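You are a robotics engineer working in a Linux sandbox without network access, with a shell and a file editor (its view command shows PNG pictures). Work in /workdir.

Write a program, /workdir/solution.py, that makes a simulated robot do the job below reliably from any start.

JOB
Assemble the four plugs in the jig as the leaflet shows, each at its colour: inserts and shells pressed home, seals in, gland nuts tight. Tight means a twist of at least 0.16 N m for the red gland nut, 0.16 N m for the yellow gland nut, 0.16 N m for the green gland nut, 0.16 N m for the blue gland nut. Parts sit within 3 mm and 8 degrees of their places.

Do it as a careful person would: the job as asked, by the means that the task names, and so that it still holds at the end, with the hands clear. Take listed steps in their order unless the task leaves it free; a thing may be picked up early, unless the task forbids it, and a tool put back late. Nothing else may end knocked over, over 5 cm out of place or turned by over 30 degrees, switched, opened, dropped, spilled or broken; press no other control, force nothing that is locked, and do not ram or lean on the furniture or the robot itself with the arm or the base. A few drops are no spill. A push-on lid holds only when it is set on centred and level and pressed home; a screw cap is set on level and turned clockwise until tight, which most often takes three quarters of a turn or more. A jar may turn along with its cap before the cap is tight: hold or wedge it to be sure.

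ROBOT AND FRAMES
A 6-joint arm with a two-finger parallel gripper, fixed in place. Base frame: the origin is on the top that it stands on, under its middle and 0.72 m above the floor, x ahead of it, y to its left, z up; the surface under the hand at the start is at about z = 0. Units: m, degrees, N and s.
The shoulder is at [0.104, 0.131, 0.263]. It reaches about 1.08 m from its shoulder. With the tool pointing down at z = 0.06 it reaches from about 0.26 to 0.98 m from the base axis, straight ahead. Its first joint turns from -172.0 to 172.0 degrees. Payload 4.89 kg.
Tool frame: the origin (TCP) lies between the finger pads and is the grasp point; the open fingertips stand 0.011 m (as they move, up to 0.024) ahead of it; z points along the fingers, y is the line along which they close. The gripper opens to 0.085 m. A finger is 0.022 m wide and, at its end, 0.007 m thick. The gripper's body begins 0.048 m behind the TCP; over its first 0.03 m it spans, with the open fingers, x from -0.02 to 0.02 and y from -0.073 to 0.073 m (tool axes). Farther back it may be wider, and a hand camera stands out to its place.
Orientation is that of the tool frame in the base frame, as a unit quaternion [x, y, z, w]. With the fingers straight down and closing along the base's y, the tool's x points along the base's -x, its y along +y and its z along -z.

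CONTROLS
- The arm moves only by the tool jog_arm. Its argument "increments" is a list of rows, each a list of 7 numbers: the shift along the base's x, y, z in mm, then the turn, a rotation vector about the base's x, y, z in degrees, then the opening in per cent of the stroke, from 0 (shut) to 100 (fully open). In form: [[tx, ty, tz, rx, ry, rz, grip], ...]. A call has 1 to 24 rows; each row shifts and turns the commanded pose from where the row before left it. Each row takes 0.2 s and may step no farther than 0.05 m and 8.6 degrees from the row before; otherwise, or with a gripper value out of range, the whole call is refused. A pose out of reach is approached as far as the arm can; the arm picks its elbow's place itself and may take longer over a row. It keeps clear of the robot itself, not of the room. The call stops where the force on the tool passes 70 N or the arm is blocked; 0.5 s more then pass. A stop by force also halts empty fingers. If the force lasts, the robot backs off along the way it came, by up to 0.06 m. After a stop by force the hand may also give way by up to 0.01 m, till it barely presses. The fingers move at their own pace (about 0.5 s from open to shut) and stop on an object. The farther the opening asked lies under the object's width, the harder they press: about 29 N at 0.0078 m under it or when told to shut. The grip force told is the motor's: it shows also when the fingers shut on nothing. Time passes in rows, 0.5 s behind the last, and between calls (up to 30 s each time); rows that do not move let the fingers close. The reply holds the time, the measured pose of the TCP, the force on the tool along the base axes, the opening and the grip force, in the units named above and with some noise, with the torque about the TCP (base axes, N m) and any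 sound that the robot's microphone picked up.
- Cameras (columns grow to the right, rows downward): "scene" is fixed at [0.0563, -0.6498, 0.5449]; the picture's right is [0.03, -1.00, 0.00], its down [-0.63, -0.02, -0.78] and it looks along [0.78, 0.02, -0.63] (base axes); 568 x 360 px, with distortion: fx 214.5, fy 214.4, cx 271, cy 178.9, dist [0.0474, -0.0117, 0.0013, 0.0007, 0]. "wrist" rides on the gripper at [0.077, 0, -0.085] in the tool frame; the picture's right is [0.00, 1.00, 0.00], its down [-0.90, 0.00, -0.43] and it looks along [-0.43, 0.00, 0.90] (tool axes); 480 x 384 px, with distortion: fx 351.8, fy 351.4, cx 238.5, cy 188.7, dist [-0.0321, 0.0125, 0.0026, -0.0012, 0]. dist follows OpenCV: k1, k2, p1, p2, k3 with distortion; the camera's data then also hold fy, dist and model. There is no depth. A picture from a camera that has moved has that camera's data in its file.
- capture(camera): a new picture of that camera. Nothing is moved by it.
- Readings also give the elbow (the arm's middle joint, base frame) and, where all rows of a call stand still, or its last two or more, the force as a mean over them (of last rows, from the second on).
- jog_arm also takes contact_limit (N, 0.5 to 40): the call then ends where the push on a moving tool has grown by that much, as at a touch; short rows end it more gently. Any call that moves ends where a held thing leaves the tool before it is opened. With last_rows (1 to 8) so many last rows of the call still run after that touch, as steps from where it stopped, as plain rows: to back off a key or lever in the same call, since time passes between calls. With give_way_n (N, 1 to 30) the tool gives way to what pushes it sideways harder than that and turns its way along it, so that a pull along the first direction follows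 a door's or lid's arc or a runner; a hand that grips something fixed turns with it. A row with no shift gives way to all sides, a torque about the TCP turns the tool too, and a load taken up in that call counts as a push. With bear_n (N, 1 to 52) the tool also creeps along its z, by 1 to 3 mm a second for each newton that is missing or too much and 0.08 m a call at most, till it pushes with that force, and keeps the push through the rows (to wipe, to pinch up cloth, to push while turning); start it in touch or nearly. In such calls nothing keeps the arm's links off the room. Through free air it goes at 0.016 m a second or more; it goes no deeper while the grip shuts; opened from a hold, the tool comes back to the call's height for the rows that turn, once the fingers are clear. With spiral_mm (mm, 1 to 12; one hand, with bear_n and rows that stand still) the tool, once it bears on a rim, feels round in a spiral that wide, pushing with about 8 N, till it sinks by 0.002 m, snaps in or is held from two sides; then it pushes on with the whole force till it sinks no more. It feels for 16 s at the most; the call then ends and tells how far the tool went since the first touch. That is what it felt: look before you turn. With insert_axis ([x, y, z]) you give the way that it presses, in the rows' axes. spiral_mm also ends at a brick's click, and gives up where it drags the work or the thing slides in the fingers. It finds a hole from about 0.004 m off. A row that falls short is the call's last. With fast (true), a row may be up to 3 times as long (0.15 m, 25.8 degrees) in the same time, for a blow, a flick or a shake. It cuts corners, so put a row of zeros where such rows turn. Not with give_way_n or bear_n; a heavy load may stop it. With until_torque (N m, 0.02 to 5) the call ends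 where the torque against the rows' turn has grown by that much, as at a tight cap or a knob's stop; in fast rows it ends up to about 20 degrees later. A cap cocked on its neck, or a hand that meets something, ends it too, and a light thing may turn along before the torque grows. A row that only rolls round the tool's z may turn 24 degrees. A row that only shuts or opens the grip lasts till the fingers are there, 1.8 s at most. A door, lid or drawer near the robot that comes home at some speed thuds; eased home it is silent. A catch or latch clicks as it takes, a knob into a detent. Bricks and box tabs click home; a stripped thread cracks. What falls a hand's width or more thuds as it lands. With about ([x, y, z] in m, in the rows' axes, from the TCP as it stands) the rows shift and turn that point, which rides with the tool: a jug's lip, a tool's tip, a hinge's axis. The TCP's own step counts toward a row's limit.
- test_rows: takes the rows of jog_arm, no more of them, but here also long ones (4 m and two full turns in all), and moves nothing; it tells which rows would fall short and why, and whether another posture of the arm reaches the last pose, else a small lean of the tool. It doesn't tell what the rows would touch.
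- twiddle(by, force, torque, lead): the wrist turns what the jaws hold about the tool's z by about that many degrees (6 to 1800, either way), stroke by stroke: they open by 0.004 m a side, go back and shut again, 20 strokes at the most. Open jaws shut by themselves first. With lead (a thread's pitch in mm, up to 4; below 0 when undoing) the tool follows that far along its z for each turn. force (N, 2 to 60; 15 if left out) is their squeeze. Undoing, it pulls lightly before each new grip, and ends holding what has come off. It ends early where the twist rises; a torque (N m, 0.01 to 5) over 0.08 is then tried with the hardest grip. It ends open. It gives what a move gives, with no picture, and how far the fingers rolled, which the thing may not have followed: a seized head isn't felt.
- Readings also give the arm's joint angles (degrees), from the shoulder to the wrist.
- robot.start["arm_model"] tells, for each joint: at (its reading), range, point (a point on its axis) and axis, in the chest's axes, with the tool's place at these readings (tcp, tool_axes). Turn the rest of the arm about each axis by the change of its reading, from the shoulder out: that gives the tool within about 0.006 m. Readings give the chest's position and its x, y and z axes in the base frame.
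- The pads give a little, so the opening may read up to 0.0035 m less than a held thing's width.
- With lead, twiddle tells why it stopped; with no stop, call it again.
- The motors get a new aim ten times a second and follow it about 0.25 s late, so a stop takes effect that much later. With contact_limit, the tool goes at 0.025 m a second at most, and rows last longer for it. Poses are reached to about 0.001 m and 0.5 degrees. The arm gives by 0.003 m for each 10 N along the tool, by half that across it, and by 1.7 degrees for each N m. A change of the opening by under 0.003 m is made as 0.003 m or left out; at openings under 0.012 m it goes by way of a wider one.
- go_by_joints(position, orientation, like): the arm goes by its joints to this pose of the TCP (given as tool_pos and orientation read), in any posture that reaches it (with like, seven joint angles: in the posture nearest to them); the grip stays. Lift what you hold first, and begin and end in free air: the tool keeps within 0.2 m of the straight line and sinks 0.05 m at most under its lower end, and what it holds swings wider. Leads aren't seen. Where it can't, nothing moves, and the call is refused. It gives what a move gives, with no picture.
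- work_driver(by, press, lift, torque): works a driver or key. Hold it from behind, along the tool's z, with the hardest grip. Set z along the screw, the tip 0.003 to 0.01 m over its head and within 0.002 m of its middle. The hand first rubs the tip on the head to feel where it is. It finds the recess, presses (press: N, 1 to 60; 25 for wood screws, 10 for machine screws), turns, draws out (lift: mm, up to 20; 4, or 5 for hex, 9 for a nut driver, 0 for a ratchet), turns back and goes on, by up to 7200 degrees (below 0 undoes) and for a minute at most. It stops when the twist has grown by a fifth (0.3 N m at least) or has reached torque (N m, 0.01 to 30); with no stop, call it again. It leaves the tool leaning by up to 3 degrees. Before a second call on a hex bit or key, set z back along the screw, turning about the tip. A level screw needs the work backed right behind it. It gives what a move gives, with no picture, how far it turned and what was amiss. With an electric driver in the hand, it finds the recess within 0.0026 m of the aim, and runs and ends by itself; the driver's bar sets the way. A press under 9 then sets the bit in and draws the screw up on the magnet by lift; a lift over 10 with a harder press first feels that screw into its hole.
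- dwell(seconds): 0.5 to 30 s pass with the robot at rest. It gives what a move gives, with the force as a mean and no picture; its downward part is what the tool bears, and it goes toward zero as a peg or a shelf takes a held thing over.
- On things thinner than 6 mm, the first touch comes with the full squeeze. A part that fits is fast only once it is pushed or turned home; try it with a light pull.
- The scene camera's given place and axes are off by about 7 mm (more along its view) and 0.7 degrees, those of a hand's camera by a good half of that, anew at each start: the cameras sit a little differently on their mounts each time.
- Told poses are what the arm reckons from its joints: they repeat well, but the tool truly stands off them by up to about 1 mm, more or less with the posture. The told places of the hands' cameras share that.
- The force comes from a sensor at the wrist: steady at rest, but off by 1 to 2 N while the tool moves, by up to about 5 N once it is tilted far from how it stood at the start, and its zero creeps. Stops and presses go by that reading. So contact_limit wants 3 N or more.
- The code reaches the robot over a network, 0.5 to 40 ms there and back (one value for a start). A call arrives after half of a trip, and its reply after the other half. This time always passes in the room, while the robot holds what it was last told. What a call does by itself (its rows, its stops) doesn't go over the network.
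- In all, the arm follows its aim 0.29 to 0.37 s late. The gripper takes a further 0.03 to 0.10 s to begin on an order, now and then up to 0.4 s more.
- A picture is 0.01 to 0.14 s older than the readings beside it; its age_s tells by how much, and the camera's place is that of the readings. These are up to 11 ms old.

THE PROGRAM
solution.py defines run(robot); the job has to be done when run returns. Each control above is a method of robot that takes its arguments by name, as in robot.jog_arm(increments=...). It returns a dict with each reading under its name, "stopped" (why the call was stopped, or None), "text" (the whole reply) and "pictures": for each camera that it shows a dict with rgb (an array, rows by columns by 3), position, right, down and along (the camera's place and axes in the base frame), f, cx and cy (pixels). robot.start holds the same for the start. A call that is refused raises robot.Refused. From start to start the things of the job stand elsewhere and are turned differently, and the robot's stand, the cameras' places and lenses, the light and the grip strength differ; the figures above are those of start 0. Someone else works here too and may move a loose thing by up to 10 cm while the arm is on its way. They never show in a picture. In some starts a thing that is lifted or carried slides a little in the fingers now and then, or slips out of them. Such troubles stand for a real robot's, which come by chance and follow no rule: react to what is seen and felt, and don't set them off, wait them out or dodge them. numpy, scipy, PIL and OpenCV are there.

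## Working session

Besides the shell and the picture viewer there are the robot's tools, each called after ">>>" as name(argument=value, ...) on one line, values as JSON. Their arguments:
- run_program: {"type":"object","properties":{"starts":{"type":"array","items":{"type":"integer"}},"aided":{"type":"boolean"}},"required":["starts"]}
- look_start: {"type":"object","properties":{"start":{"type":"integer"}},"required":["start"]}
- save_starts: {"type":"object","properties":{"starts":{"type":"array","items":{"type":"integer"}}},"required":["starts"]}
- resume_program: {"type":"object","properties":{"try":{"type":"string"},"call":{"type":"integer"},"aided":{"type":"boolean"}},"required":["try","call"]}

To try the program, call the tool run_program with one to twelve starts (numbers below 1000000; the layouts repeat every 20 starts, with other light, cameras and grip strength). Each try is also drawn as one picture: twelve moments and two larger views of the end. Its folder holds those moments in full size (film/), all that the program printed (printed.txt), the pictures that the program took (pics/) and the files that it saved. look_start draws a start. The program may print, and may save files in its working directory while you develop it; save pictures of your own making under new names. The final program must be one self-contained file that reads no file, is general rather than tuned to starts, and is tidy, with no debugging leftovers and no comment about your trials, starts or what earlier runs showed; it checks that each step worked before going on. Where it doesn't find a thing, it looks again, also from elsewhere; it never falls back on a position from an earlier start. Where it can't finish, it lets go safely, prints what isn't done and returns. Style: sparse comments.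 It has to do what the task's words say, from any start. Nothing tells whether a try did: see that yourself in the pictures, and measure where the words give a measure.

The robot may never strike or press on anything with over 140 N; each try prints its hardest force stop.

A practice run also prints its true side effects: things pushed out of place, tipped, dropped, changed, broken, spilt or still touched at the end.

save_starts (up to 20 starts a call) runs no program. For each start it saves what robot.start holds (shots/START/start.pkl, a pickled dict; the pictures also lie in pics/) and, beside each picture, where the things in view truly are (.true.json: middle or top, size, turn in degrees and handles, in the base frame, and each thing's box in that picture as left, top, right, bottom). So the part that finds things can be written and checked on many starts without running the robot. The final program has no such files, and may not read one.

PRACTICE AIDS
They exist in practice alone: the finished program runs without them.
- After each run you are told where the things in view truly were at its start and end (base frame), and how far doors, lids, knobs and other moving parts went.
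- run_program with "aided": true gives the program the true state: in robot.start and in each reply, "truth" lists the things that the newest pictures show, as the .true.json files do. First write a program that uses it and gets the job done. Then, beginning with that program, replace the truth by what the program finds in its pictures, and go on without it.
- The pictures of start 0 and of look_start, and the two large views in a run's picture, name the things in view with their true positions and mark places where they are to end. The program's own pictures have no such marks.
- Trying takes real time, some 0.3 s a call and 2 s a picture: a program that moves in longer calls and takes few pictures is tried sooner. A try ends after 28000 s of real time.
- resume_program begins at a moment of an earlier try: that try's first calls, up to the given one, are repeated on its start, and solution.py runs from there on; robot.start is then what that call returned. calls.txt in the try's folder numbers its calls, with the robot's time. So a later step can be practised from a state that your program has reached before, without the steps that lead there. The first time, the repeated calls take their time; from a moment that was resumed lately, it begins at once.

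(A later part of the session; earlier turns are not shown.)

View /workdir/runs/070_start262/film.png

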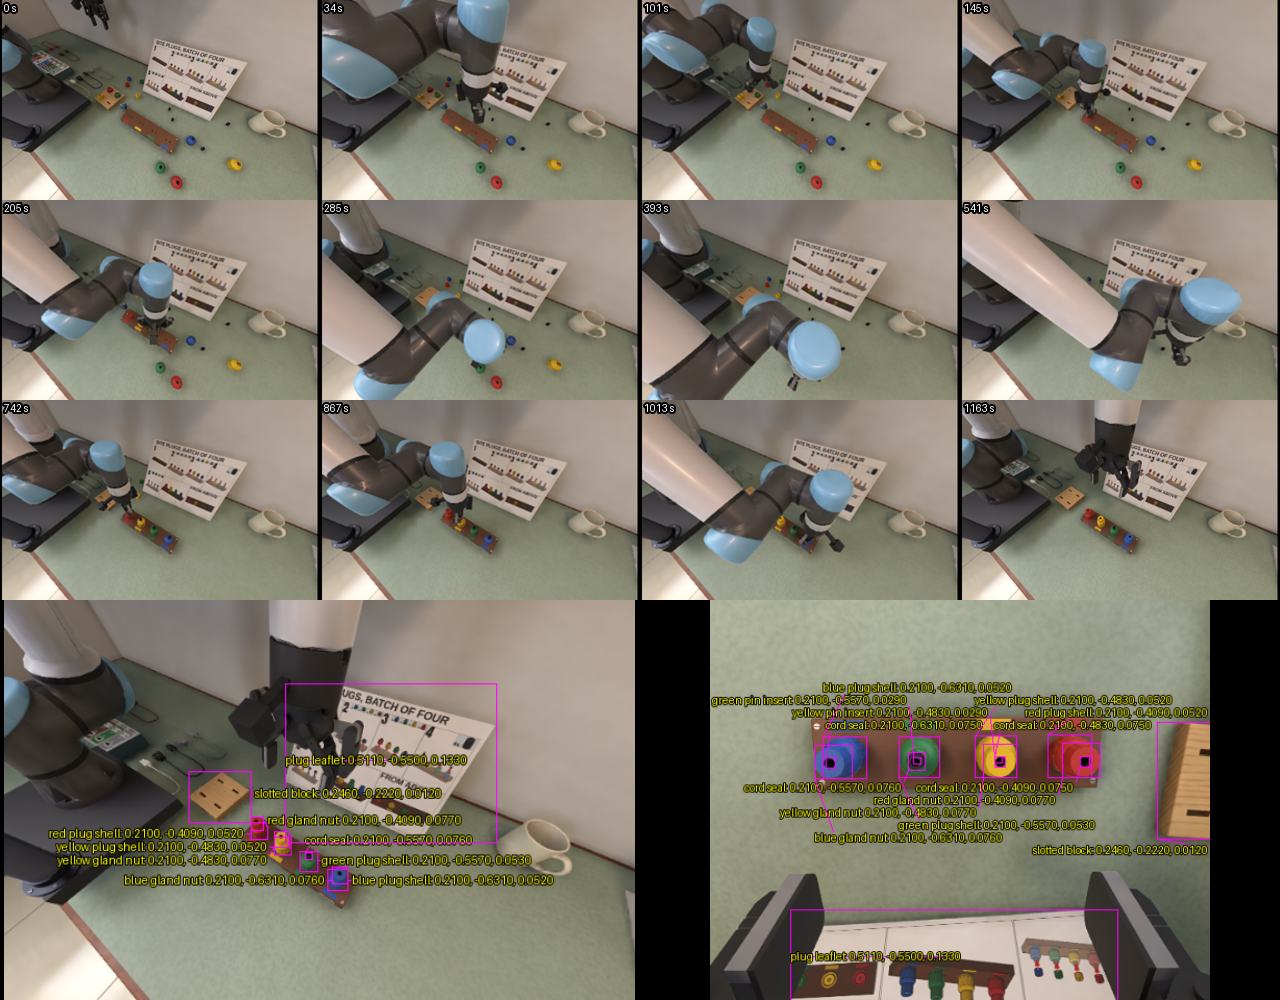

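```bash
cd /workdir && ls runs/070_start262/pics | grep png | tail -50 | tr '\n' ' '; cat src/50_bench.py src/75_grasp.py src/70_stock.py
```

```text
551_wrist.png 555_wrist.png 559_wrist.png 564_wrist.png 573_wrist.png 576_wrist.png 580_wrist.png 584_wrist.png 588_wrist.png 613_wrist.png 616_wrist.png 620_wrist.png 624_wrist.png 628_wrist.png 715_wrist.png 718_wrist.png 722_wrist.png 727_wrist.png 731_wrist.png 798_wrist.png 801_wrist.png 805_wrist.png 814_wrist.png 817_wrist.png 822_wrist.png 826_wrist.png 829_wrist.png 832_wrist.png 835_wrist.png 838_wrist.png 841_wrist.png 844_wrist.png 847_wrist.png 850_wrist.png 854_wrist.png 858_wrist.png 862_wrist.png 945_wrist.png 948_wrist.png 953_wrist.png 956_wrist.png 961_wrist.png 964_wrist.png 970_wrist.png 973_wrist.png 979_wrist.png 982_wrist.png 987_wrist.png 990_wrist.png 996_wrist.png 

# ---------------------------------------------------------------- what stands on the bench

class Bench:
    """A height map laid along the jig; y runs from the jig towards the leaflet and the wall."""
    HALF, COARSE, FINE = np.array([760.0, 560.0]), 5.0, 1.25
    LEVELS = np.r_[np.arange(0, 91, 3), 100, 115, 130, 160, 190, 220, 250, 280]
    UNKNOWN, FRONT, WALL = 110.0, -325.0, 415.0
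    # The shelf on the wall: its front edge, and the free height under it and its brackets by y.
    SHELF_EDGE, UNDER_SHELF = 193.0, ((245, 395), (605, 425))

    def __init__(self, jig):
        self.jig = jig
        self.frame = Pose(jig.R, jig.p * [1, 1, 0])
        self.local = level_grid((0, 0), self.HALF, self.COARSE, 0)
        self.cells = self.frame.to_world(self.local)
        self.carved = np.full(self.cells.shape[:2], self.UNKNOWN)
        self.parts, self.block = [], None
        self.leaflet, self.leaflet_half = self.frame @ Pose(np.eye(3), [0, 145, 0]), LEAFLET_HALF + 160
        self.fields = {}

    def changed(self):
        self.fields = {}

    def carved_by(self, views, heights, white_from):
        """Whatever lies on a ray that ends on bare bench is free air. Glare counts as bench up to the y where white things may stand."""
        heights = heights.copy()
        for view, (glare, limit) in itertools.product(views, ((0, np.inf), (1, white_from))):
            bare = cv2.erode(((view.shade("bench") + glare * view.shade("glare")) * view.clear > 0.5).astype(np.float32), np.ones((3, 3)))
            for z in (0, 12, 25, 40, 60, 80):
                todo = (heights > z) & (self.local[..., 1] < limit)
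                heights[todo] = np.where(view.at(bare, self.cells[todo] + z * UP) > 0.5, z, heights[todo])
        return heights

    def carve(self, views):
        self.carved = self.carved_by(views, self.carved, 270)
        self.changed()

    def match(self, solid, ignored, yaws, outside):
        """Where a footprint fits best: solid within, free round it. Outside tells how far points lie beyond it."""
        around = level_grid((0, 0), (250, 120), self.COARSE, 0)
        guesses = []
        for yaw in yaws:
            beyond = outside(*(around @ rot_z(yaw)).transpose(2, 0, 1)[:2])
            inner, ring = (cv2.filter2D(np.where(ignored, 0.6, image), -1, where / where.sum())
                           for image, where in ((solid, beyond < 0), (~solid, (beyond > 0) & (beyond < 15))))
            score = inner ** 3 * ring * (np.abs(self.local[..., :2]) < (480, 280)).all(-1)
            guesses.append((score.max(), Pose(self.frame.R @ rot_z(yaw), self.cells[np.unravel_index(score.argmax(), score.shape)])))
        return max(guesses, key=first)

    def find_furnishings(self, views):
        """Places the leaflet by its foot, and the slotted block."""
        heights = self.carved_by(views, np.full(self.carved.shape, self.UNKNOWN), 150)
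        x, y = np.moveaxis(self.local[..., :2], -1, 0)
        score, foot = self.match(heights > 0, (y < 100) | (y > 320) | (np.abs(x) > 400), np.arange(-12, 12.1, 0.5),
                                 lambda x, y: np.where(y > 25, 99, np.maximum(np.abs(x) - LEAFLET_HALF, -y)))
        if score > 0.6:
            self.leaflet, self.leaflet_half = foot, LEAFLET_HALF
        ignored = self.covered(self.boxes()[:1], 0) | (from_base(self.cells) < 70)
        score, pose = self.match(heights > BLOCK_HEIGHT + 1, ignored, np.arange(0, 90, 3.0), lambda x, y: np.maximum(np.abs(x), np.abs(y)) - BLOCK_HALF)
        views = best_views(views, pose.p, 70, 6)
        if score > 0.45 and views:
            self.block = fit_edges(BLOCK, pose.shifted(BLOCK_HEIGHT / 2 * UP), views, [6, 6, 0.2, 0, 0, 5], reach=4)
        self.changed()

    def behind_leaflet(self, points, margin):
        x, y = np.moveaxis(self.leaflet.to_local(points)[..., :2], -1, 0)
        return np.where(np.abs(x) < self.leaflet_half + margin, np.maximum(y + margin, 0), 0)

    def boxes(self):
        return [(self.jig, JIG_HALF, JIG_HEIGHT)] + ([(self.block, (BLOCK_HALF, BLOCK_HALF), BLOCK_HEIGHT)] if self.block else [])

    def covered(self, boxes, margin):
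        return np.any([(np.abs(pose.to_local(self.cells)[..., :2]) < np.add(half, margin)).all(-1) for pose, half, _ in boxes], 0)

    def in_the_open(self, points):
        """Which points lie on the bench, the jig or the block, rather than on the leaflet or the robot."""
        low = ndimage.uniform_filter(((self.carved < 25) | self.covered(self.boxes(), 0)).astype(np.float32), 13)
        is_low = ndimage.map_coordinates(low, (self.to_index(points) * self.FINE / self.COARSE).T, order=0) > 0.3
        return is_low & (self.behind_leaflet(points, 0) < 3) & (from_base(points) > 20)

    def is_wedged(self, part):
        """Whether an insert's pins clamp the wall between one of the block's slots and its edge."""
        if part.shape is not INSERT or not self.block or slant(part.pose.axis) > 35:
            return False
        tips = part.pose.to_world(grid([-PIN_X, PIN_X], [0], [-INSERT.half_height]))
        beyond = np.abs(self.block.to_local(tips)[:, :2]).max(1) - BLOCK_HALF
        return tips[:, 2].max() < BLOCK_HEIGHT - 2 and beyond.min() < -11 and beyond.max() > -4

    def placed_parts(self):
        return [part for part in self.parts if part.pose is not None]

    def round_about(self, part):
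        return np.linalg.norm((self.cells - part.centre)[..., :2], axis=-1) < part.shape.radius + 20

    def strange_things(self, leaflet_margin):
        """Heights of everything but the jig, the block and the parts."""
        heights, y = self.carved.copy(), self.local[..., 1]
        heights[ndimage.binary_opening(heights == self.UNKNOWN, np.ones((20, 20))) & (y > 150)] = LEAFLET_HEIGHT
        heights[self.covered(self.boxes(), 20) | (self.behind_leaflet(self.cells, 25) > 0) | (y < self.FRONT)] = 0
        for part in self.placed_parts():
            heights[self.round_about(part)] = 0
        heights = np.maximum(heights, np.minimum(LEAFLET_SLOPE * self.behind_leaflet(self.cells, leaflet_margin), LEAFLET_HEIGHT))
        heights[y > self.WALL] = 999
        return heights

    def to_index(self, points):
        return (self.frame.to_local(points)[..., :2] + self.HALF) / self.FINE

    def heights(self, without):
        size = (2 * self.HALF / self.FINE).astype(int) + 1
        # For a part that has proved hard to get at, the hand may go closer to the leaflet.
        heights = self.strange_things(np.interp(without.tries if without else 0, (1, 3), (10, 2)))
        heights = cv2.resize(heights.astype(np.float32), tuple(size[::-1]), interpolation=cv2.INTER_NEAREST)
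        patches = [(pose.to_world(grid([-half[0], half[0]], [-half[1], half[1]], [0])), top) for pose, half, top in self.boxes()]
        for part in self.placed_parts():
            if part is not without:
                patches += [(points, points[:, 2].max()) for points in part.solids()]
        for points, top in patches:
            corners = self.to_index(points)[:, ::-1]
            low = np.clip(corners.min(0).astype(int), 0, size[::-1] - 1)
            window = heights[low[1]:max(int(corners[:, 1].max()) + 2, 0), low[0]:max(int(corners[:, 0].max()) + 2, 0)]
            if window.size:
                stamp = np.zeros(window.shape, np.float32)
                cv2.fillConvexPoly(stamp, cv2.convexHull(((corners - low) * 16).round().astype(np.int32)), float(top), shift=4)
                np.maximum(window, stamp, out=window)
        return heights

    def from_things(self, points, without):
        """Level distance from each point to the nearest thing that reaches up to it."""
        if without not in self.fields:
            heights = self.heights(without)
            self.fields = {**dict(list(self.fields.items())[-1:]), without: np.array([
                (4 * self.FINE * cv2.distanceTransform((heights <= level).astype(np.uint8), cv2.DIST_L2, 5).clip(0, 50)).astype(np.uint8)
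                for level in self.LEVELS])}
        field = self.fields[without]
        i, j = np.moveaxis(np.clip(self.to_index(points).round().astype(int), 0, np.array(field.shape[1:]) - 1), -1, 0)
        level = np.searchsorted(self.LEVELS, points[..., 2] - 1.5, "right") - 1
        return np.where(level < 0, -1.0, field[level, i, j] / 4 - self.FINE / 2)

    def clearance(self, points, without=None):
        return np.minimum(self.from_things(points, without), from_base(points) - 1)

    def work_spot(self, without):
        """A free and handy place in front of the jig."""
        spots = self.frame.to_world(grid(np.arange(-200, 201, 20), np.arange(-240, -90, 20), [0]))
        around = np.concatenate([RADIALS * radius + height * UP for radius, height in ((0, 2), (50, 2), (100, 20), (160, 50))])
        free = np.minimum(self.clearance(spots[:, None] + around, without), 30).mean(1)
        free += np.minimum(self.clearance(spots + 2 * UP, without), 50)
        free -= 30 * ramp(Posture(TOOL_DOWN, spots).heading, -88, -103) + np.abs(np.linalg.norm((spots - SHOULDER)[:, :2], axis=1) - 520) / 60
        for earlier in without.rests[:-1]:
            free -= 12 * ramp(np.linalg.norm((spots - earlier.p)[:, :2], axis=1), 120, 0)
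        return spots[np.argmax(free)]

    def room(self, R, p, points, without=None):
        """For tool poses, the least clearance of these tool points and of the arm; negative out of reach."""
        posture = Posture(R, p)
        hand = self.clearance(points @ np.swapaxes(R, -1, -2) + p[..., None, :], without).min(-1)
        links = posture.links()
        arm_clear = (self.from_things(links[..., 5:, :] - 58 * UP, without) > 55).all(-1)
        y, z = self.frame.to_local(links)[..., 1] + 60, links[..., 2] + 60
        from_shelf = np.maximum(self.SHELF_EDGE - y, np.interp(y, *self.UNDER_SHELF) - z).min(-1)
        return np.where(posture.in_reach & arm_clear, np.minimum(hand, from_shelf), -9.0)


# ---------------------------------------------------------------- choosing grasps

# Where the pads take a part: (height on its axis, width there, offset across the pad, depth behind the fingertip, cost).
HOLDS = {
    INSERT: [(7.5, 31, 0, 4.2, 0), (8, 31, 7, 3, 0.6), (8, 31, -7, 3, 0.6), (-0.6, 37, 0, 6, 0.8), (-0.6, 37, 5, 4.5, 1.1), (-0.6, 37, -5, 4.5, 1.1)],
    SHELL: [(-7, 37.4, 0, 6, 0), (-2, 37.4, 0, 6, 0.2)],
    SEAL: [(4.5, 13, 0, 3, 0), (0, 13, 0, 4, 0.1), (1, 13, 6, 3.5, 0.4), (1, 13, -6, 3.5, 0.4), (5, 13, 7.5, 2.5, 1), (5, 13, -7.5, 2.5, 1)],
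    NUT: [(0, 27.8, 0, 6, 0), (2, 27.8, 0, 4, 0.2), (-3, 27.8, 0, 3.5, 0.3), (0, 27.8, 6, 5, 0.5), (0, 27.8, -6, 5, 0.5)]}
# The tilts at which a part may be set down, and those at which it then comes to rest.
RESTING_TILTS = {INSERT: {48: 48, 142: 142}, SHELL: {0: 0, 16: 0, 28: 0, 122: 122}, SEAL: {0: 0, 90: 90},
                 NUT: {0: 0, 15: 0, 28: 0, 90: 90, 100: 90, 110: 90}}
# The least spin about its axis, in the planner's steps, after which a part looks the same.
SYMMETRY = {INSERT: 180, SHELL: 15, SEAL: 15, NUT: 15}
HOME_HEIGHT = {INSERT: 3.0, SHELL: 26.5, SEAL: 49.5, NUT: 50.7}
# How far above its home a part may be let go.
RISES = {INSERT: (1, 5, 9), SHELL: (0,), SEAL: (0, 3), NUT: (6.3,)}
FINGER_PLAY = 6.0
REGRASP_COST = 6.0


class Grasps:
    """Tool poses in a part's frame, closing across its axis. Those of one kind differ only by the part's symmetry."""

    def __init__(self, shape, pose):
        up = pose.R[2]
        self.phase = bearing(up) if slant(up) > 20 else 0.0
        spin, lean, index = grid(np.arange(0, 360, 15), np.r_[-170:181:10, -15, 15], range(len(HOLDS[shape]))).T
        height, width, across, depth, cost = np.array(HOLDS[shape], float)[index.astype(int)].T
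        R = rot_z(self.phase + spin) @ rot_y(lean) @ TOOL_DOWN
        contact = np.c_[across, 0 * across, fingertip(width) - depth]
        p = height[:, None] * UP - (R @ contact[..., None])[..., 0]
        keep = np.ones(len(R), bool)
        if shape is INSERT:
            corners = (grid([-11, 11], [0], [0, -30]) + fingertip(31) * UP) @ R.transpose(0, 2, 1) + p[:, None]
            keep = (width > 31) | (corners[..., 2].min(1) > 2.4)
        self.R, self.p, self.width, self.contact = R[keep], p[keep], width[keep], contact[keep]
        self.plain = ((lean == 0) & (index == 0))[keep]
        self.cost = cost[keep] + 0.3 * ~self.plain
        self.kind = np.unique(np.c_[spin % SYMMETRY[shape], lean, index][keep], axis=0, return_inverse=True)[1].ravel()

    def least_of_kind(self, costs):
        least = np.full(len(costs), np.inf)
        np.minimum.at(least, self.kind, costs)
        return least[self.kind]


class Planner:
    """Plans how a part gets to its station, by way of rests on the bench where one grasp will not do."""

    def __init__(self, bench, part, station):
        self.bench, self.part = bench, part
        shape = part.shape
        self.grasps = grasps = Grasps(shape, part.pose)
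        self.places = [station.shifted((HOME_HEIGHT[shape] + rise) * UP) for rise in RISES[shape]]
        self.values = 0.1 * np.subtract(RISES[shape], RISES[shape][0])
        self.homes = len(self.places)
        self.pick_costs = self.costs([part.pose], grasps.R, grasps.p, grasps.width)[0] + grasps.cost
        usable, finish = grasps.plain | (shape is INSERT), np.full(len(grasps.R), np.inf)
        finish[usable] = (self.costs(self.places, grasps.R[usable], grasps.p[usable], grasps.width[usable]) + self.values[:, None]).min(0)
        self.onward = grasps.least_of_kind(finish)
        if self.totals().min() > REGRASP_COST:
            self.add_rests()

    def costs(self, places, R, p, widths):
        """How awkward each grasp is at each place; infinite where the hand does not fit."""
        place_R, place_p = stack(places)
        tool_R, tool_p = place_R[:, None] @ R, p @ place_R.transpose(0, 2, 1) + place_p[:, None]
        tilt, incline = slant(-tool_R[..., 2]), np.abs(90 - slant(tool_R[..., 1]))
        costs = np.full(tilt.shape, np.inf)
        for width in np.unique(widths):
            chosen = np.argwhere((tilt < 72) & (incline < 26) & (widths == width))
            for i, j in (batch.T for batch in np.array_split(chosen, len(chosen) // 1500 + 1) if len(batch)):
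                room = self.bench.room(tool_R[i, j], tool_p[i, j], hand_points(width + FINGER_PLAY), self.part)
                posture = Posture(tool_R[i, j], tool_p[i, j])
                cost = 2.5 * ramp(room, 7, 1) + (tilt[i, j] / 38) ** 2 + incline[i, j] / 10 + 2 * posture.strain + ramp(np.abs(posture.roll), 155, 170)
                costs[i, j] = np.where(room > 1, cost, np.inf)
        return costs

    def totals(self):
        return self.pick_costs + self.onward

    def add_rests(self):
        if len(self.places) > self.homes:
            return
        shape, grasps, spot = self.part.shape, self.grasps, self.bench.work_spot(self.part)
        rests, extras, settled, index = [], [], [], {}
        for tilt, final in RESTING_TILTS[shape].items():
            for heading, drop in grid(range(0, 360, 20), [0]) if tilt else grid([0], [0, 2, 4]):
                R = rot_z(heading) @ rot_y(tilt) @ rot_z(90 if shape is INSERT else -grasps.phase)
                settled.append(index.setdefault((final, heading) if final else 0, len(rests)))
                rests.append(Pose(R, spot + (drop - (shape.hull @ R.T)[:, 2].min()) * UP))
                extras.append(0.6 * drop + 0.05 * abs(tilt - final) + 3 * sum(R[:, 2] @ earlier.axis > 0.98 for earlier in self.part.rests))
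        costs = self.costs(rests, grasps.R, grasps.p, grasps.width)
        for _ in range(4):
            values = REGRASP_COST + np.array(extras) + (costs + grasps.cost + self.onward).min(1)[settled]
            self.onward = np.minimum(self.onward, grasps.least_of_kind((costs + values[:, None]).min(0)))
        self.places, self.values = self.places + rests, np.r_[self.values, values]

    def picks(self, hand):
        """Grasps in the order of merit, each unlike those before it: (tool pose, width, contact point)."""
        grasps = self.grasps
        R, p = self.part.pose.R @ grasps.R, self.part.pose.to_world(grasps.p)
        fresh = np.ones(len(R), bool)
        for failed in self.part.failed_grasps:
            fresh &= (np.abs(R[:, :, 1] @ failed.R[:, 1]) < 0.98) | (R[:, :, 2] @ failed.axis < 0.9) | (np.linalg.norm(p - failed.p, axis=1) > 12)
        for attempt in range(14):
            if attempt == 6 or not np.isfinite(self.totals()[fresh]).any():
                self.add_rests()
            totals = np.where(fresh, self.totals() + effort(hand, R, p) / 12, np.inf)
            best = totals.argmin()
            if np.isfinite(totals[best]):
                fresh &= (R * R[best]).sum((1, 2)) < 1 + 2 * np.cos(np.radians(24))
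                yield Pose(R[best], p[best]), grasps.width[best], grasps.contact[best]

    def puts(self, hand, in_hand, width):
        """Places for the part as it now sits in the hand, best first: (pose, whether it is the station)."""
        grasp, tried = in_hand.inverse(), set()
        spins = rot_z(np.arange(0, 360, SYMMETRY[self.part.shape]))
        for _ in range(2):
            places = [Pose(place.R @ spin, place.p) for place in self.places for spin in spins]
            is_home = np.arange(len(places)) < self.homes * len(spins)
            costs = self.costs(places, grasp.R[None], grasp.p[None], np.array([width]))[:, 0] + self.values.repeat(len(spins))
            costs += effort(hand, *stack([place @ grasp for place in places])) / 8
            if self.part.shape is not INSERT and slant(-grasp.axis) > 6:
                costs[is_home] = np.inf
            for best in [i for i in np.argsort(costs) if i not in tried and np.isfinite(costs[i])][:6]:
                tried.add(best)
                yield places[best], is_home[best]
            self.add_rests()


# ---------------------------------------------------------------- keeping track of the parts

class Stock:
    """Finds the loose parts, and finds them again when they are no longer where they were."""
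    NEAR_SPOTS = ((-170, -90), (-370, -70), (-370, 190), (-170, 210), (170, 190), (370, 170), (370, -70), (170, -130))
    FAR_SPOTS = ((0, -230), (-280, -220), (-500, 40), (-330, 320), (-270, 60), (0, 110), (270, 40), (330, 320), (520, 100), (330, -220))

    def __init__(self, pilot):
        self.pilot, self.bench = pilot, pilot.bench
        self.parts = [Part(shape, "black" if shape is SEAL else colour) for shape in (INSERT, SHELL, SEAL, NUT) for colour in COLOURS]
        self.bench.parts = self.parts
        self.unfound = set()

    def missing(self):
        return [part for part in self.parts if part.pose is None]

    def put(self, part, pose):
        part.pose = pose
        self.bench.changed()

    def masked(self, views, keep=None):
        hulls = [part.hull() for part in self.bench.placed_parts() if part is not keep]
        return [view.without(hulls, 1) for view in views]

    def survey(self, spots, views):
        for x, y in spots:
            target = self.bench.frame.to_world([x, y, 0]) - SHOULDER * [1, 1, 0]
            target = target * max(1, 300 / np.linalg.norm(target)) + SHOULDER * [1, 1, 0]
            view = self.pilot.look(target, 380, unlike=views[-1:])
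            if view:
                views.append(view)

    def take(self, views=()):
        """Looks over the bench for the parts that have no place."""
        views = list(views)
        self.survey(self.NEAR_SPOTS, views)
        self.bench.find_furnishings(views)
        self.forget_gone(views)
        for spots in ((), self.FAR_SPOTS):
            if self.missing():
                self.survey(spots, views)
                for colour, spot in self.identify(views)[:8]:
                    if any(part.colour == colour for part in self.missing()) and self.is_free(spot):
                        close = []
                        for slant_wanted in (22, 42, 32):
                            close += filter(None, [self.pilot.look(spot, 220, slant_wanted, unlike=close)])
                        self.identify(close, spot)
        self.unfound = set(self.missing())

    def is_free(self, point):
        return all(np.linalg.norm(part.centre - point) > 0.5 * part.shape.radius + 6 for part in self.bench.placed_parts())

    def identify(self, views, near=None):
        """Gives poses to the missing parts that the views show; returns the spots that stay unexplained."""
        centre, half = ((0, 30), (600, 380)) if near is None else (self.bench.frame.to_local(near), (48, 48))
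        cells = self.bench.frame.to_world(np.array([level_grid(centre, half, 4, z) for z in (9, 21, 35, 47)]))
        spots = []
        for colour, points in sightings(views, {part.colour for part in self.missing()}, cells).items():
            spots += [(colour, point) for point in points[self.bench.in_the_open(points)][:30]]
        doubtful = []
        for upright_only in (True, False):
            others, options, doubtful = self.masked(views), [], []
            for colour, spot in spots:
                for shape in {part.shape for part in self.missing() if part.colour == colour} if self.is_free(spot) else ():
                    options.append((*recognise(shape, colour, spot, others, upright_only), shape, colour, spot))
            for quality, pose, shape, colour, spot in sorted(options, key=first, reverse=True):
                wanted = [part for part in self.missing() if (part.shape, part.colour) == (shape, colour)]
                if wanted and quality > (0.72 if upright_only or near is None else LIKELY) and self.is_free(pose.p):
                    self.put(wanted[0], pose)
                elif wanted and not any(other is spot for _, other in doubtful):
                    doubtful.append((colour, spot))
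        return doubtful

    def is_gone(self, part, views):
        """Whether the views show something else where the part should be."""
        spots = part.pose.to_world(np.r_[RADIALS[::3], 0.5 * RADIALS[::3]] * 0.8 * part.shape.width / 2 + part.shape.middle)
        shares = [view.at(view.shade(part.colour), spots).mean() for view in views if view.at(view.clear, spots).min() > 0.99]
        return len(shares) >= 2 and max(shares) < 0.25

    def forget_gone(self, views, keep=None):
        for part in self.bench.placed_parts():
            if part.station is None and part is not keep and self.is_gone(part, self.masked(views, part)):
                self.put(part, None)

    def has_moved(self, part, view):
        return likeness(part.shape, part.colour, part.pose, self.masked([view], part)) < 0.45

    def locate(self, part):
        """Takes close looks at a part till its pose is sure."""
        views, quality, azimuth = [], 0, None
        for slant_wanted in (22, 35, 45, 30):
            views += filter(None, [self.pilot.look(part.centre, 190, slant_wanted, azimuth, views)])
            if len(views) < 2:
                continue
            quality, pose = recognise(part.shape, part.colour, part.centre, self.masked(views, part))
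            if part.shape is NUT and quality > LIKELY and all(abs(pose.axis @ unit(view.camera.p - pose.p)) < 0.55 for view in views):
                # Only a look at its end tells which way round a lying nut is.
                azimuth = bearing(pose.axis) + 180 * (pose.axis[:2] @ pose.p[:2] < 0)
            elif quality > SURE - 0.03 * len(views) + 0.03 or self.is_gone(part, views):
                break
        if quality < LIKELY:
            self.put(part, None)
            raise Trouble(f"the {part} is not where it was")
        self.put(part, pose)
        self.forget_gone(views, part)
```

```bash
cd /workdir && python - <<'E'
import cv2,numpy as np
ims=[]
for n in (798,801,805,814,817,826,829,844,847,850,945,948):
    im=cv2.imread(f'runs/070_start262/pics/{n}_wrist.png'); cv2.putText(im,str(n),(5,25),0,0.8,(255,255,255),2); ims.append(cv2.resize(im,None,fx=.8,fy=.8))
cv2.imwrite('tmp/m.png',np.vstack([np.hstack(ims[i:i+4]) for i in (0,4,8)]))
E
sed -n '790,856p' runs/070_start262/calls.txt | tr '\n' ';'; cat src/10_head.py src/15_hand.py
```

```text
790 931.7 s test_rows;791 933.7 s jog_arm;792 933.7 s capture;793 936.4 s test_rows;794 940.6 s jog_arm;795 940.6 s capture;796 941.1 s test_rows;797 944.5 s jog_arm;798 944.5 s capture;799 945.9 s test_rows;800 947.1 s jog_arm;801 947.1 s test_rows;802 947.1 s capture;803 949.8 s jog_arm;804 951.6 s jog_arm;805 953.3 s jog_arm;806 953.3 s capture;807 954.4 s test_rows;808 959.0 s jog_arm;809 959.0 s test_rows;810 959.0 s capture;811 959.9 s jog_arm;812 960.8 s jog_arm;813 961.6 s jog_arm;814 962.4 s jog_arm;815 964.1 s jog_arm;816 964.9 s jog_arm;817 965.8 s jog_arm;818 966.6 s jog_arm;819 967.6 s jog_arm;820 968.9 s jog_arm;821 970.1 s jog_arm;822 970.8 s test_rows;823 976.2 s jog_arm;824 977.0 s jog_arm;825 978.8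 s jog_arm;826 979.6 s jog_arm;827 980.4 s jog_arm;828 981.9 s jog_arm;829 983.9 s jog_arm;830 984.8 s jog_arm;831 986.6 s jog_arm;832 988.4 s jog_arm;833 989.6 s jog_arm;834 993.7 s jog_arm;835 994.5 s jog_arm;836 996.0 s jog_arm;837 997.2 s jog_arm;838 998.5 s jog_arm;839 1000.2 s jog_arm;840 1001.0 s jog_arm;841 1001.9 s jog_arm;842 1002.7 s jog_arm;843 1003.5 s jog_arm;844 1004.4 s jog_arm;845 1005.2 s jog_arm;846 1006.0 s jog_arm;847 1006.9 s jog_arm;848 1007.9 s jog_arm;849 1010.1 s jog_arm;850 1011.1 s jog_arm;851 1012.0 s jog_arm;852 1012.8 s jog_arm;853 1014.0 s jog_arm;854 1015.9 s jog_arm;855 1017.7 s jog_arm;856 1019.6 s jog_arm;"""Assembles four plugs in their jig: inserts, shells, seals, gland nuts. Lengths are in mm."""
import contextlib
import copy
import itertools
import re

import cv2
import numpy as np
from scipy import ndimage
from scipy.optimize import least_squares
from scipy.spatial.transform import Rotation

COLOURS = ("red", "yellow", "green", "blue")
UP = np.array([0.0, 0.0, 1.0])
TOOL_DOWN = np.diag([-1.0, 1.0, -1.0])

JIG_HALF = (148.0, 35.5)
JIG_HEIGHT = 26.0
STATIONS = (-111.0, -37.0, 37.0, 111.0)
PATCH_Y, PATCH_HALF = -29.4, (17.0, 5.5)
PIN_X = 9.5
BLOCK_HALF, BLOCK_HEIGHT = 62.0, 24.0
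LEAFLET_HALF, LEAFLET_HEIGHT, LEAFLET_SLOPE = 210.0, 275.0, 2.0


class Trouble(Exception):
    """A step did not work out."""


def turn(axis, degrees):
    """Rotation matrices about an axis; broadcasts over the angles."""
    axis = np.asarray(axis, float)
    vec = np.radians(np.asarray(degrees, float))[..., None] * axis / np.linalg.norm(axis, axis=-1, keepdims=True)
    return Rotation.from_rotvec(vec.reshape(-1, 3)).as_matrix().reshape(vec.shape[:-1] + (3, 3))


def rot_z(degrees):
    return turn(UP, degrees)


def rot_y(degrees):
    return turn([0, 1, 0], degrees)


def from_rotvec(degrees):
    return Rotation.from_rotvec(degrees, degrees=True).as_matrix()


def to_rotvec(R):
    return Rotation.from_matrix(R).as_rotvec(degrees=True)


def unit(v):
    return v / np.maximum(np.linalg.norm(v, axis=-1, keepdims=True), 1e-9)


def wrap(degrees, period=360.0):
    return (degrees + period / 2) % period - period / 2


def bearing(v):
    return np.degrees(np.arctan2(v[..., 1], v[..., 0]))


def slant(v):
    """Angle between a direction and the vertical."""
    return np.degrees(np.arccos(np.clip(v[..., 2], -1, 1)))


def ramp(x, zero, one):
    return np.clip((x - zero) / (one - zero), 0, 1)


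def first(item):
    return item[0]


def grid(*axes):
    return np.stack(np.meshgrid(*axes, indexing="ij"), -1).reshape(-1, len(axes)).astype(float)


class Pose:
    def __init__(self, R, p):
        self.R, self.p = np.asarray(R, float), np.asarray(p, float)

    def __matmul__(self, other):
        return Pose(self.R @ other.R, self.R @ other.p + self.p)

    def inverse(self):
        return Pose(self.R.T, -self.R.T @ self.p)

    def to_world(self, points):
        return np.asarray(points, float) @ self.R.T + self.p

    def to_local(self, points):
        return (np.asarray(points, float) - self.p) @ self.R

    def shifted(self, by):
        return Pose(self.R, self.p + by)

    @property
    def axis(self):
        return self.R[:, 2]


# ---------------------------------------------------------------- the robot's build

SHOULDER = np.array([60.0, 0.0, 263.0])
UPPER_ARM, FOREARM, SIDE_STEP, WRIST_LINK, HAND_LENGTH = 425.0, 392.0, 133.0, 100.0, 242.0
PLATE_CENTRE, PLATE_HALF = np.array([0.0, -30.0, 87.0]), np.array([153.0, 187.0, 19.0])
FOOT_RADIUS, TURRET_RADIUS, TURRET_HEIGHT = 112.0, 135.0, 281.0
# The first joint's limit at the camera mast, by the slope of the upper arm.
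MAST_SLOPES, MAST_HEADINGS = (30, 50, 64, 72, 78, 88, 98, 108, 120), (-127, -115, -107.5, -107.5, -113, -113, -105.5, -105.5, -112)
MAX_ROLL = 170.0
FULL_GAP = 85.0


def from_base(points):
    """Distance from the arm's base: a round foot, a plate that overhangs the bench, and the turret on that."""
    z = points[..., 2]
    plate = np.linalg.norm(np.maximum(np.abs(points - PLATE_CENTRE) - PLATE_HALF, 0), axis=-1)
    foot = np.linalg.norm(points[..., :2], axis=-1) - FOOT_RADIUS
    turret = np.linalg.norm((points - SHOULDER)[..., :2], axis=-1) - TURRET_RADIUS
    return np.minimum(plate, np.where(z < PLATE_CENTRE[2], foot, np.where(z < TURRET_HEIGHT, turret, np.inf)))


def fingertip(gap):
    """How far the fingertips stand ahead of the TCP."""
    return np.sqrt(57.15 ** 2 - ((gap - 11) / 2) ** 2) - 32.85


def finger_sections(gap):
    """Cross-sections of one finger from its tip back: (z, half width, inner y, outer y)."""
    tip, inner = fingertip(gap), gap / 2
    return np.array([(tip, 11, inner, inner + 7.5), (tip - 12, 11, inner, inner + 7.5),
                     (tip - 15, 11, inner, inner + 11.5), (tip - 34, 13.5, inner, inner + 16),
                     (tip - 42, 15, inner, inner + 29), (-48, 20, 0.7 * inner, max(inner + 32, 58)),
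                     (-72, 20, 0.7 * inner, max(inner + 32, 64))])


def finger_outline(gap):
    z, half, inner, outer = finger_sections(gap).T
    return np.array([[np.c_[sx * half, sy * y, z] for sx, y in ((-1, inner), (1, inner), (1, outer), (-1, outer))]
                     for sy in (-1, 1)]).transpose(0, 2, 1, 3)


def hand_points(gap):
    """Points on the fingers, the gripper's body and its camera, in the tool frame."""
    sections = finger_sections(gap)
    points = []
    for back in (0, 6, 12, 16, 25, 34, 42, 52, 64, 78, 90):
        z = sections[0, 0] - back
        half, inner, outer = (np.interp(-z, -sections[:, 0], sections[:, i]) for i in (1, 2, 3))
        across = np.linspace(inner, outer, 2 + int((outer - inner) / 14))
        points.append(grid(np.linspace(-half, half, 5 if back == 0 else 3), np.r_[across, -across], [z]))
    ring = rot_z(np.arange(0, 360, 30))[:, :, 0] * 42
    points += [ring - z * UP for z in (74, 100, 130, 160, 190)]
    points += [grid([-20, 0, 20], [-14, 0, 14], [-48]), grid([-62, -48], [-25, 0, 25], [-66, -118]),
               grid([62, 84, 106], [-46, -23, 0, 23, 46], [-66, -104])]
    return np.concatenate(points)


class Posture:
    """The arm's joints for one or many tool poses."""

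    def __init__(self, R, p):
        z = R[..., 2]
        self.wrist = p - HAND_LENGTH * z
        flat = self.wrist - SHOULDER
        radius = np.hypot(flat[..., 0], flat[..., 1])
        self.heading = bearing(flat) - np.degrees(np.arcsin(np.minimum(SIDE_STEP / radius, 1)))
        frame = rot_z(self.heading)
        ahead, self.left = frame[..., 0], frame[..., 1]
        self.out = unit(np.cross(z, self.left))
        self.roll = np.degrees(np.arctan2((R[..., 1] * self.out).sum(-1), -(R[..., 0] * self.out).sum(-1)))
        self.knuckle = self.wrist - WRIST_LINK * self.out - SIDE_STEP * self.left
        span = self.knuckle - SHOULDER
        length = np.linalg.norm(span, axis=-1)
        bend = np.arccos(np.clip((UPPER_ARM ** 2 + length ** 2 - FOREARM ** 2) / (2 * UPPER_ARM * length), -1, 1))
        rise = np.arctan2(span[..., 2], (span * ahead).sum(-1)) + bend
        self.elbow = SHOULDER + UPPER_ARM * (np.cos(rise)[..., None] * ahead + np.sin(rise)[..., None] * UP)
        fold = (unit(self.knuckle - self.elbow) * -self.out).sum(-1)
        from_mast = self.heading - np.interp(np.degrees(rise), MAST_SLOPES, MAST_HEADINGS)
        self.strain = ramp(length, 770, 810) + ramp(length, 220, 155) + ramp(radius, 260, 190) + 0.5 * ramp(from_mast, 4, 0)
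        self.in_reach = ((length < 810) & (length > 155) & (radius > 190) & (from_mast > 0) & (self.heading < 100)
                         & (np.abs(self.roll) <= MAX_ROLL) & (np.abs((z * self.left).sum(-1)) < 0.83) & (fold < 0.3))

    def links(self):
        """Centres of balls of radius 60 that cover the elbow, the forearm and the wrist."""
        housing = [self.elbow + y * self.left for y in (165, 85)]
        forearm = [self.elbow + t * (self.knuckle - self.elbow) for t in (0, 0.25, 0.5, 0.7, 0.85, 1)]
        return np.stack(housing + forearm + [self.knuckle + y * self.left for y in (65, SIDE_STEP)] + [self.wrist], -2)


def rolled(z, p, roll):
    """The orientations with this finger direction and this angle of the last joint."""
    out = Posture(np.stack([z, z, z], -1), p).out
    x = (turn(z, roll) @ -out[..., None])[..., 0]
    return np.stack([x, np.cross(z, x), z], -1)


def straight(a, b, step=45.0, step_degrees=8.0):
    spin = to_rotvec(b.R @ a.R.T)
    count = int(max(1, np.ceil(np.linalg.norm(b.p - a.p) / step), np.ceil(np.linalg.norm(spin) / step_degrees)))
    return [Pose(from_rotvec(spin * t) @ a.R, a.p + t * (b.p - a.p)) for t in np.arange(1, count + 1) / count]


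def swing(a, b):
    """Poses on an arc round the arm's base, along which the last joint stays in its range; none where it would have to jump."""
    ends = []
    for pose in (a, b):
        flat = pose.p - SHOULDER
        ends.append(np.r_[bearing(flat), np.hypot(*flat[:2]), pose.p[2], pose.axis @ rot_z(bearing(flat)), Posture(pose.R, pose.p).roll])
    for count in range(1, 120):
        v = ends[0] + np.linspace(0, 1, count + 1)[:, None] * (ends[1] - ends[0])
        frames = rot_z(v[:, 0])
        p = frames[:, :, 0] * v[:, 1:2] + v[:, 2:3] * UP + SHOULDER * [1, 1, 0]
        R = rolled(unit((frames @ v[:, 3:6, None])[..., 0]), p, v[:, 6])
        spins = np.linalg.norm(to_rotvec(R[1:] @ R[:-1].transpose(0, 2, 1)), axis=1)
        if np.linalg.norm(np.diff(p, axis=0), axis=1).max() < 48 and spins.max() < 8.4 and count > abs(v[-1, 6] - v[0, 6]) / 30:
            return [Pose(*pose) for pose in zip(R[1:], p[1:])]
    return []
```

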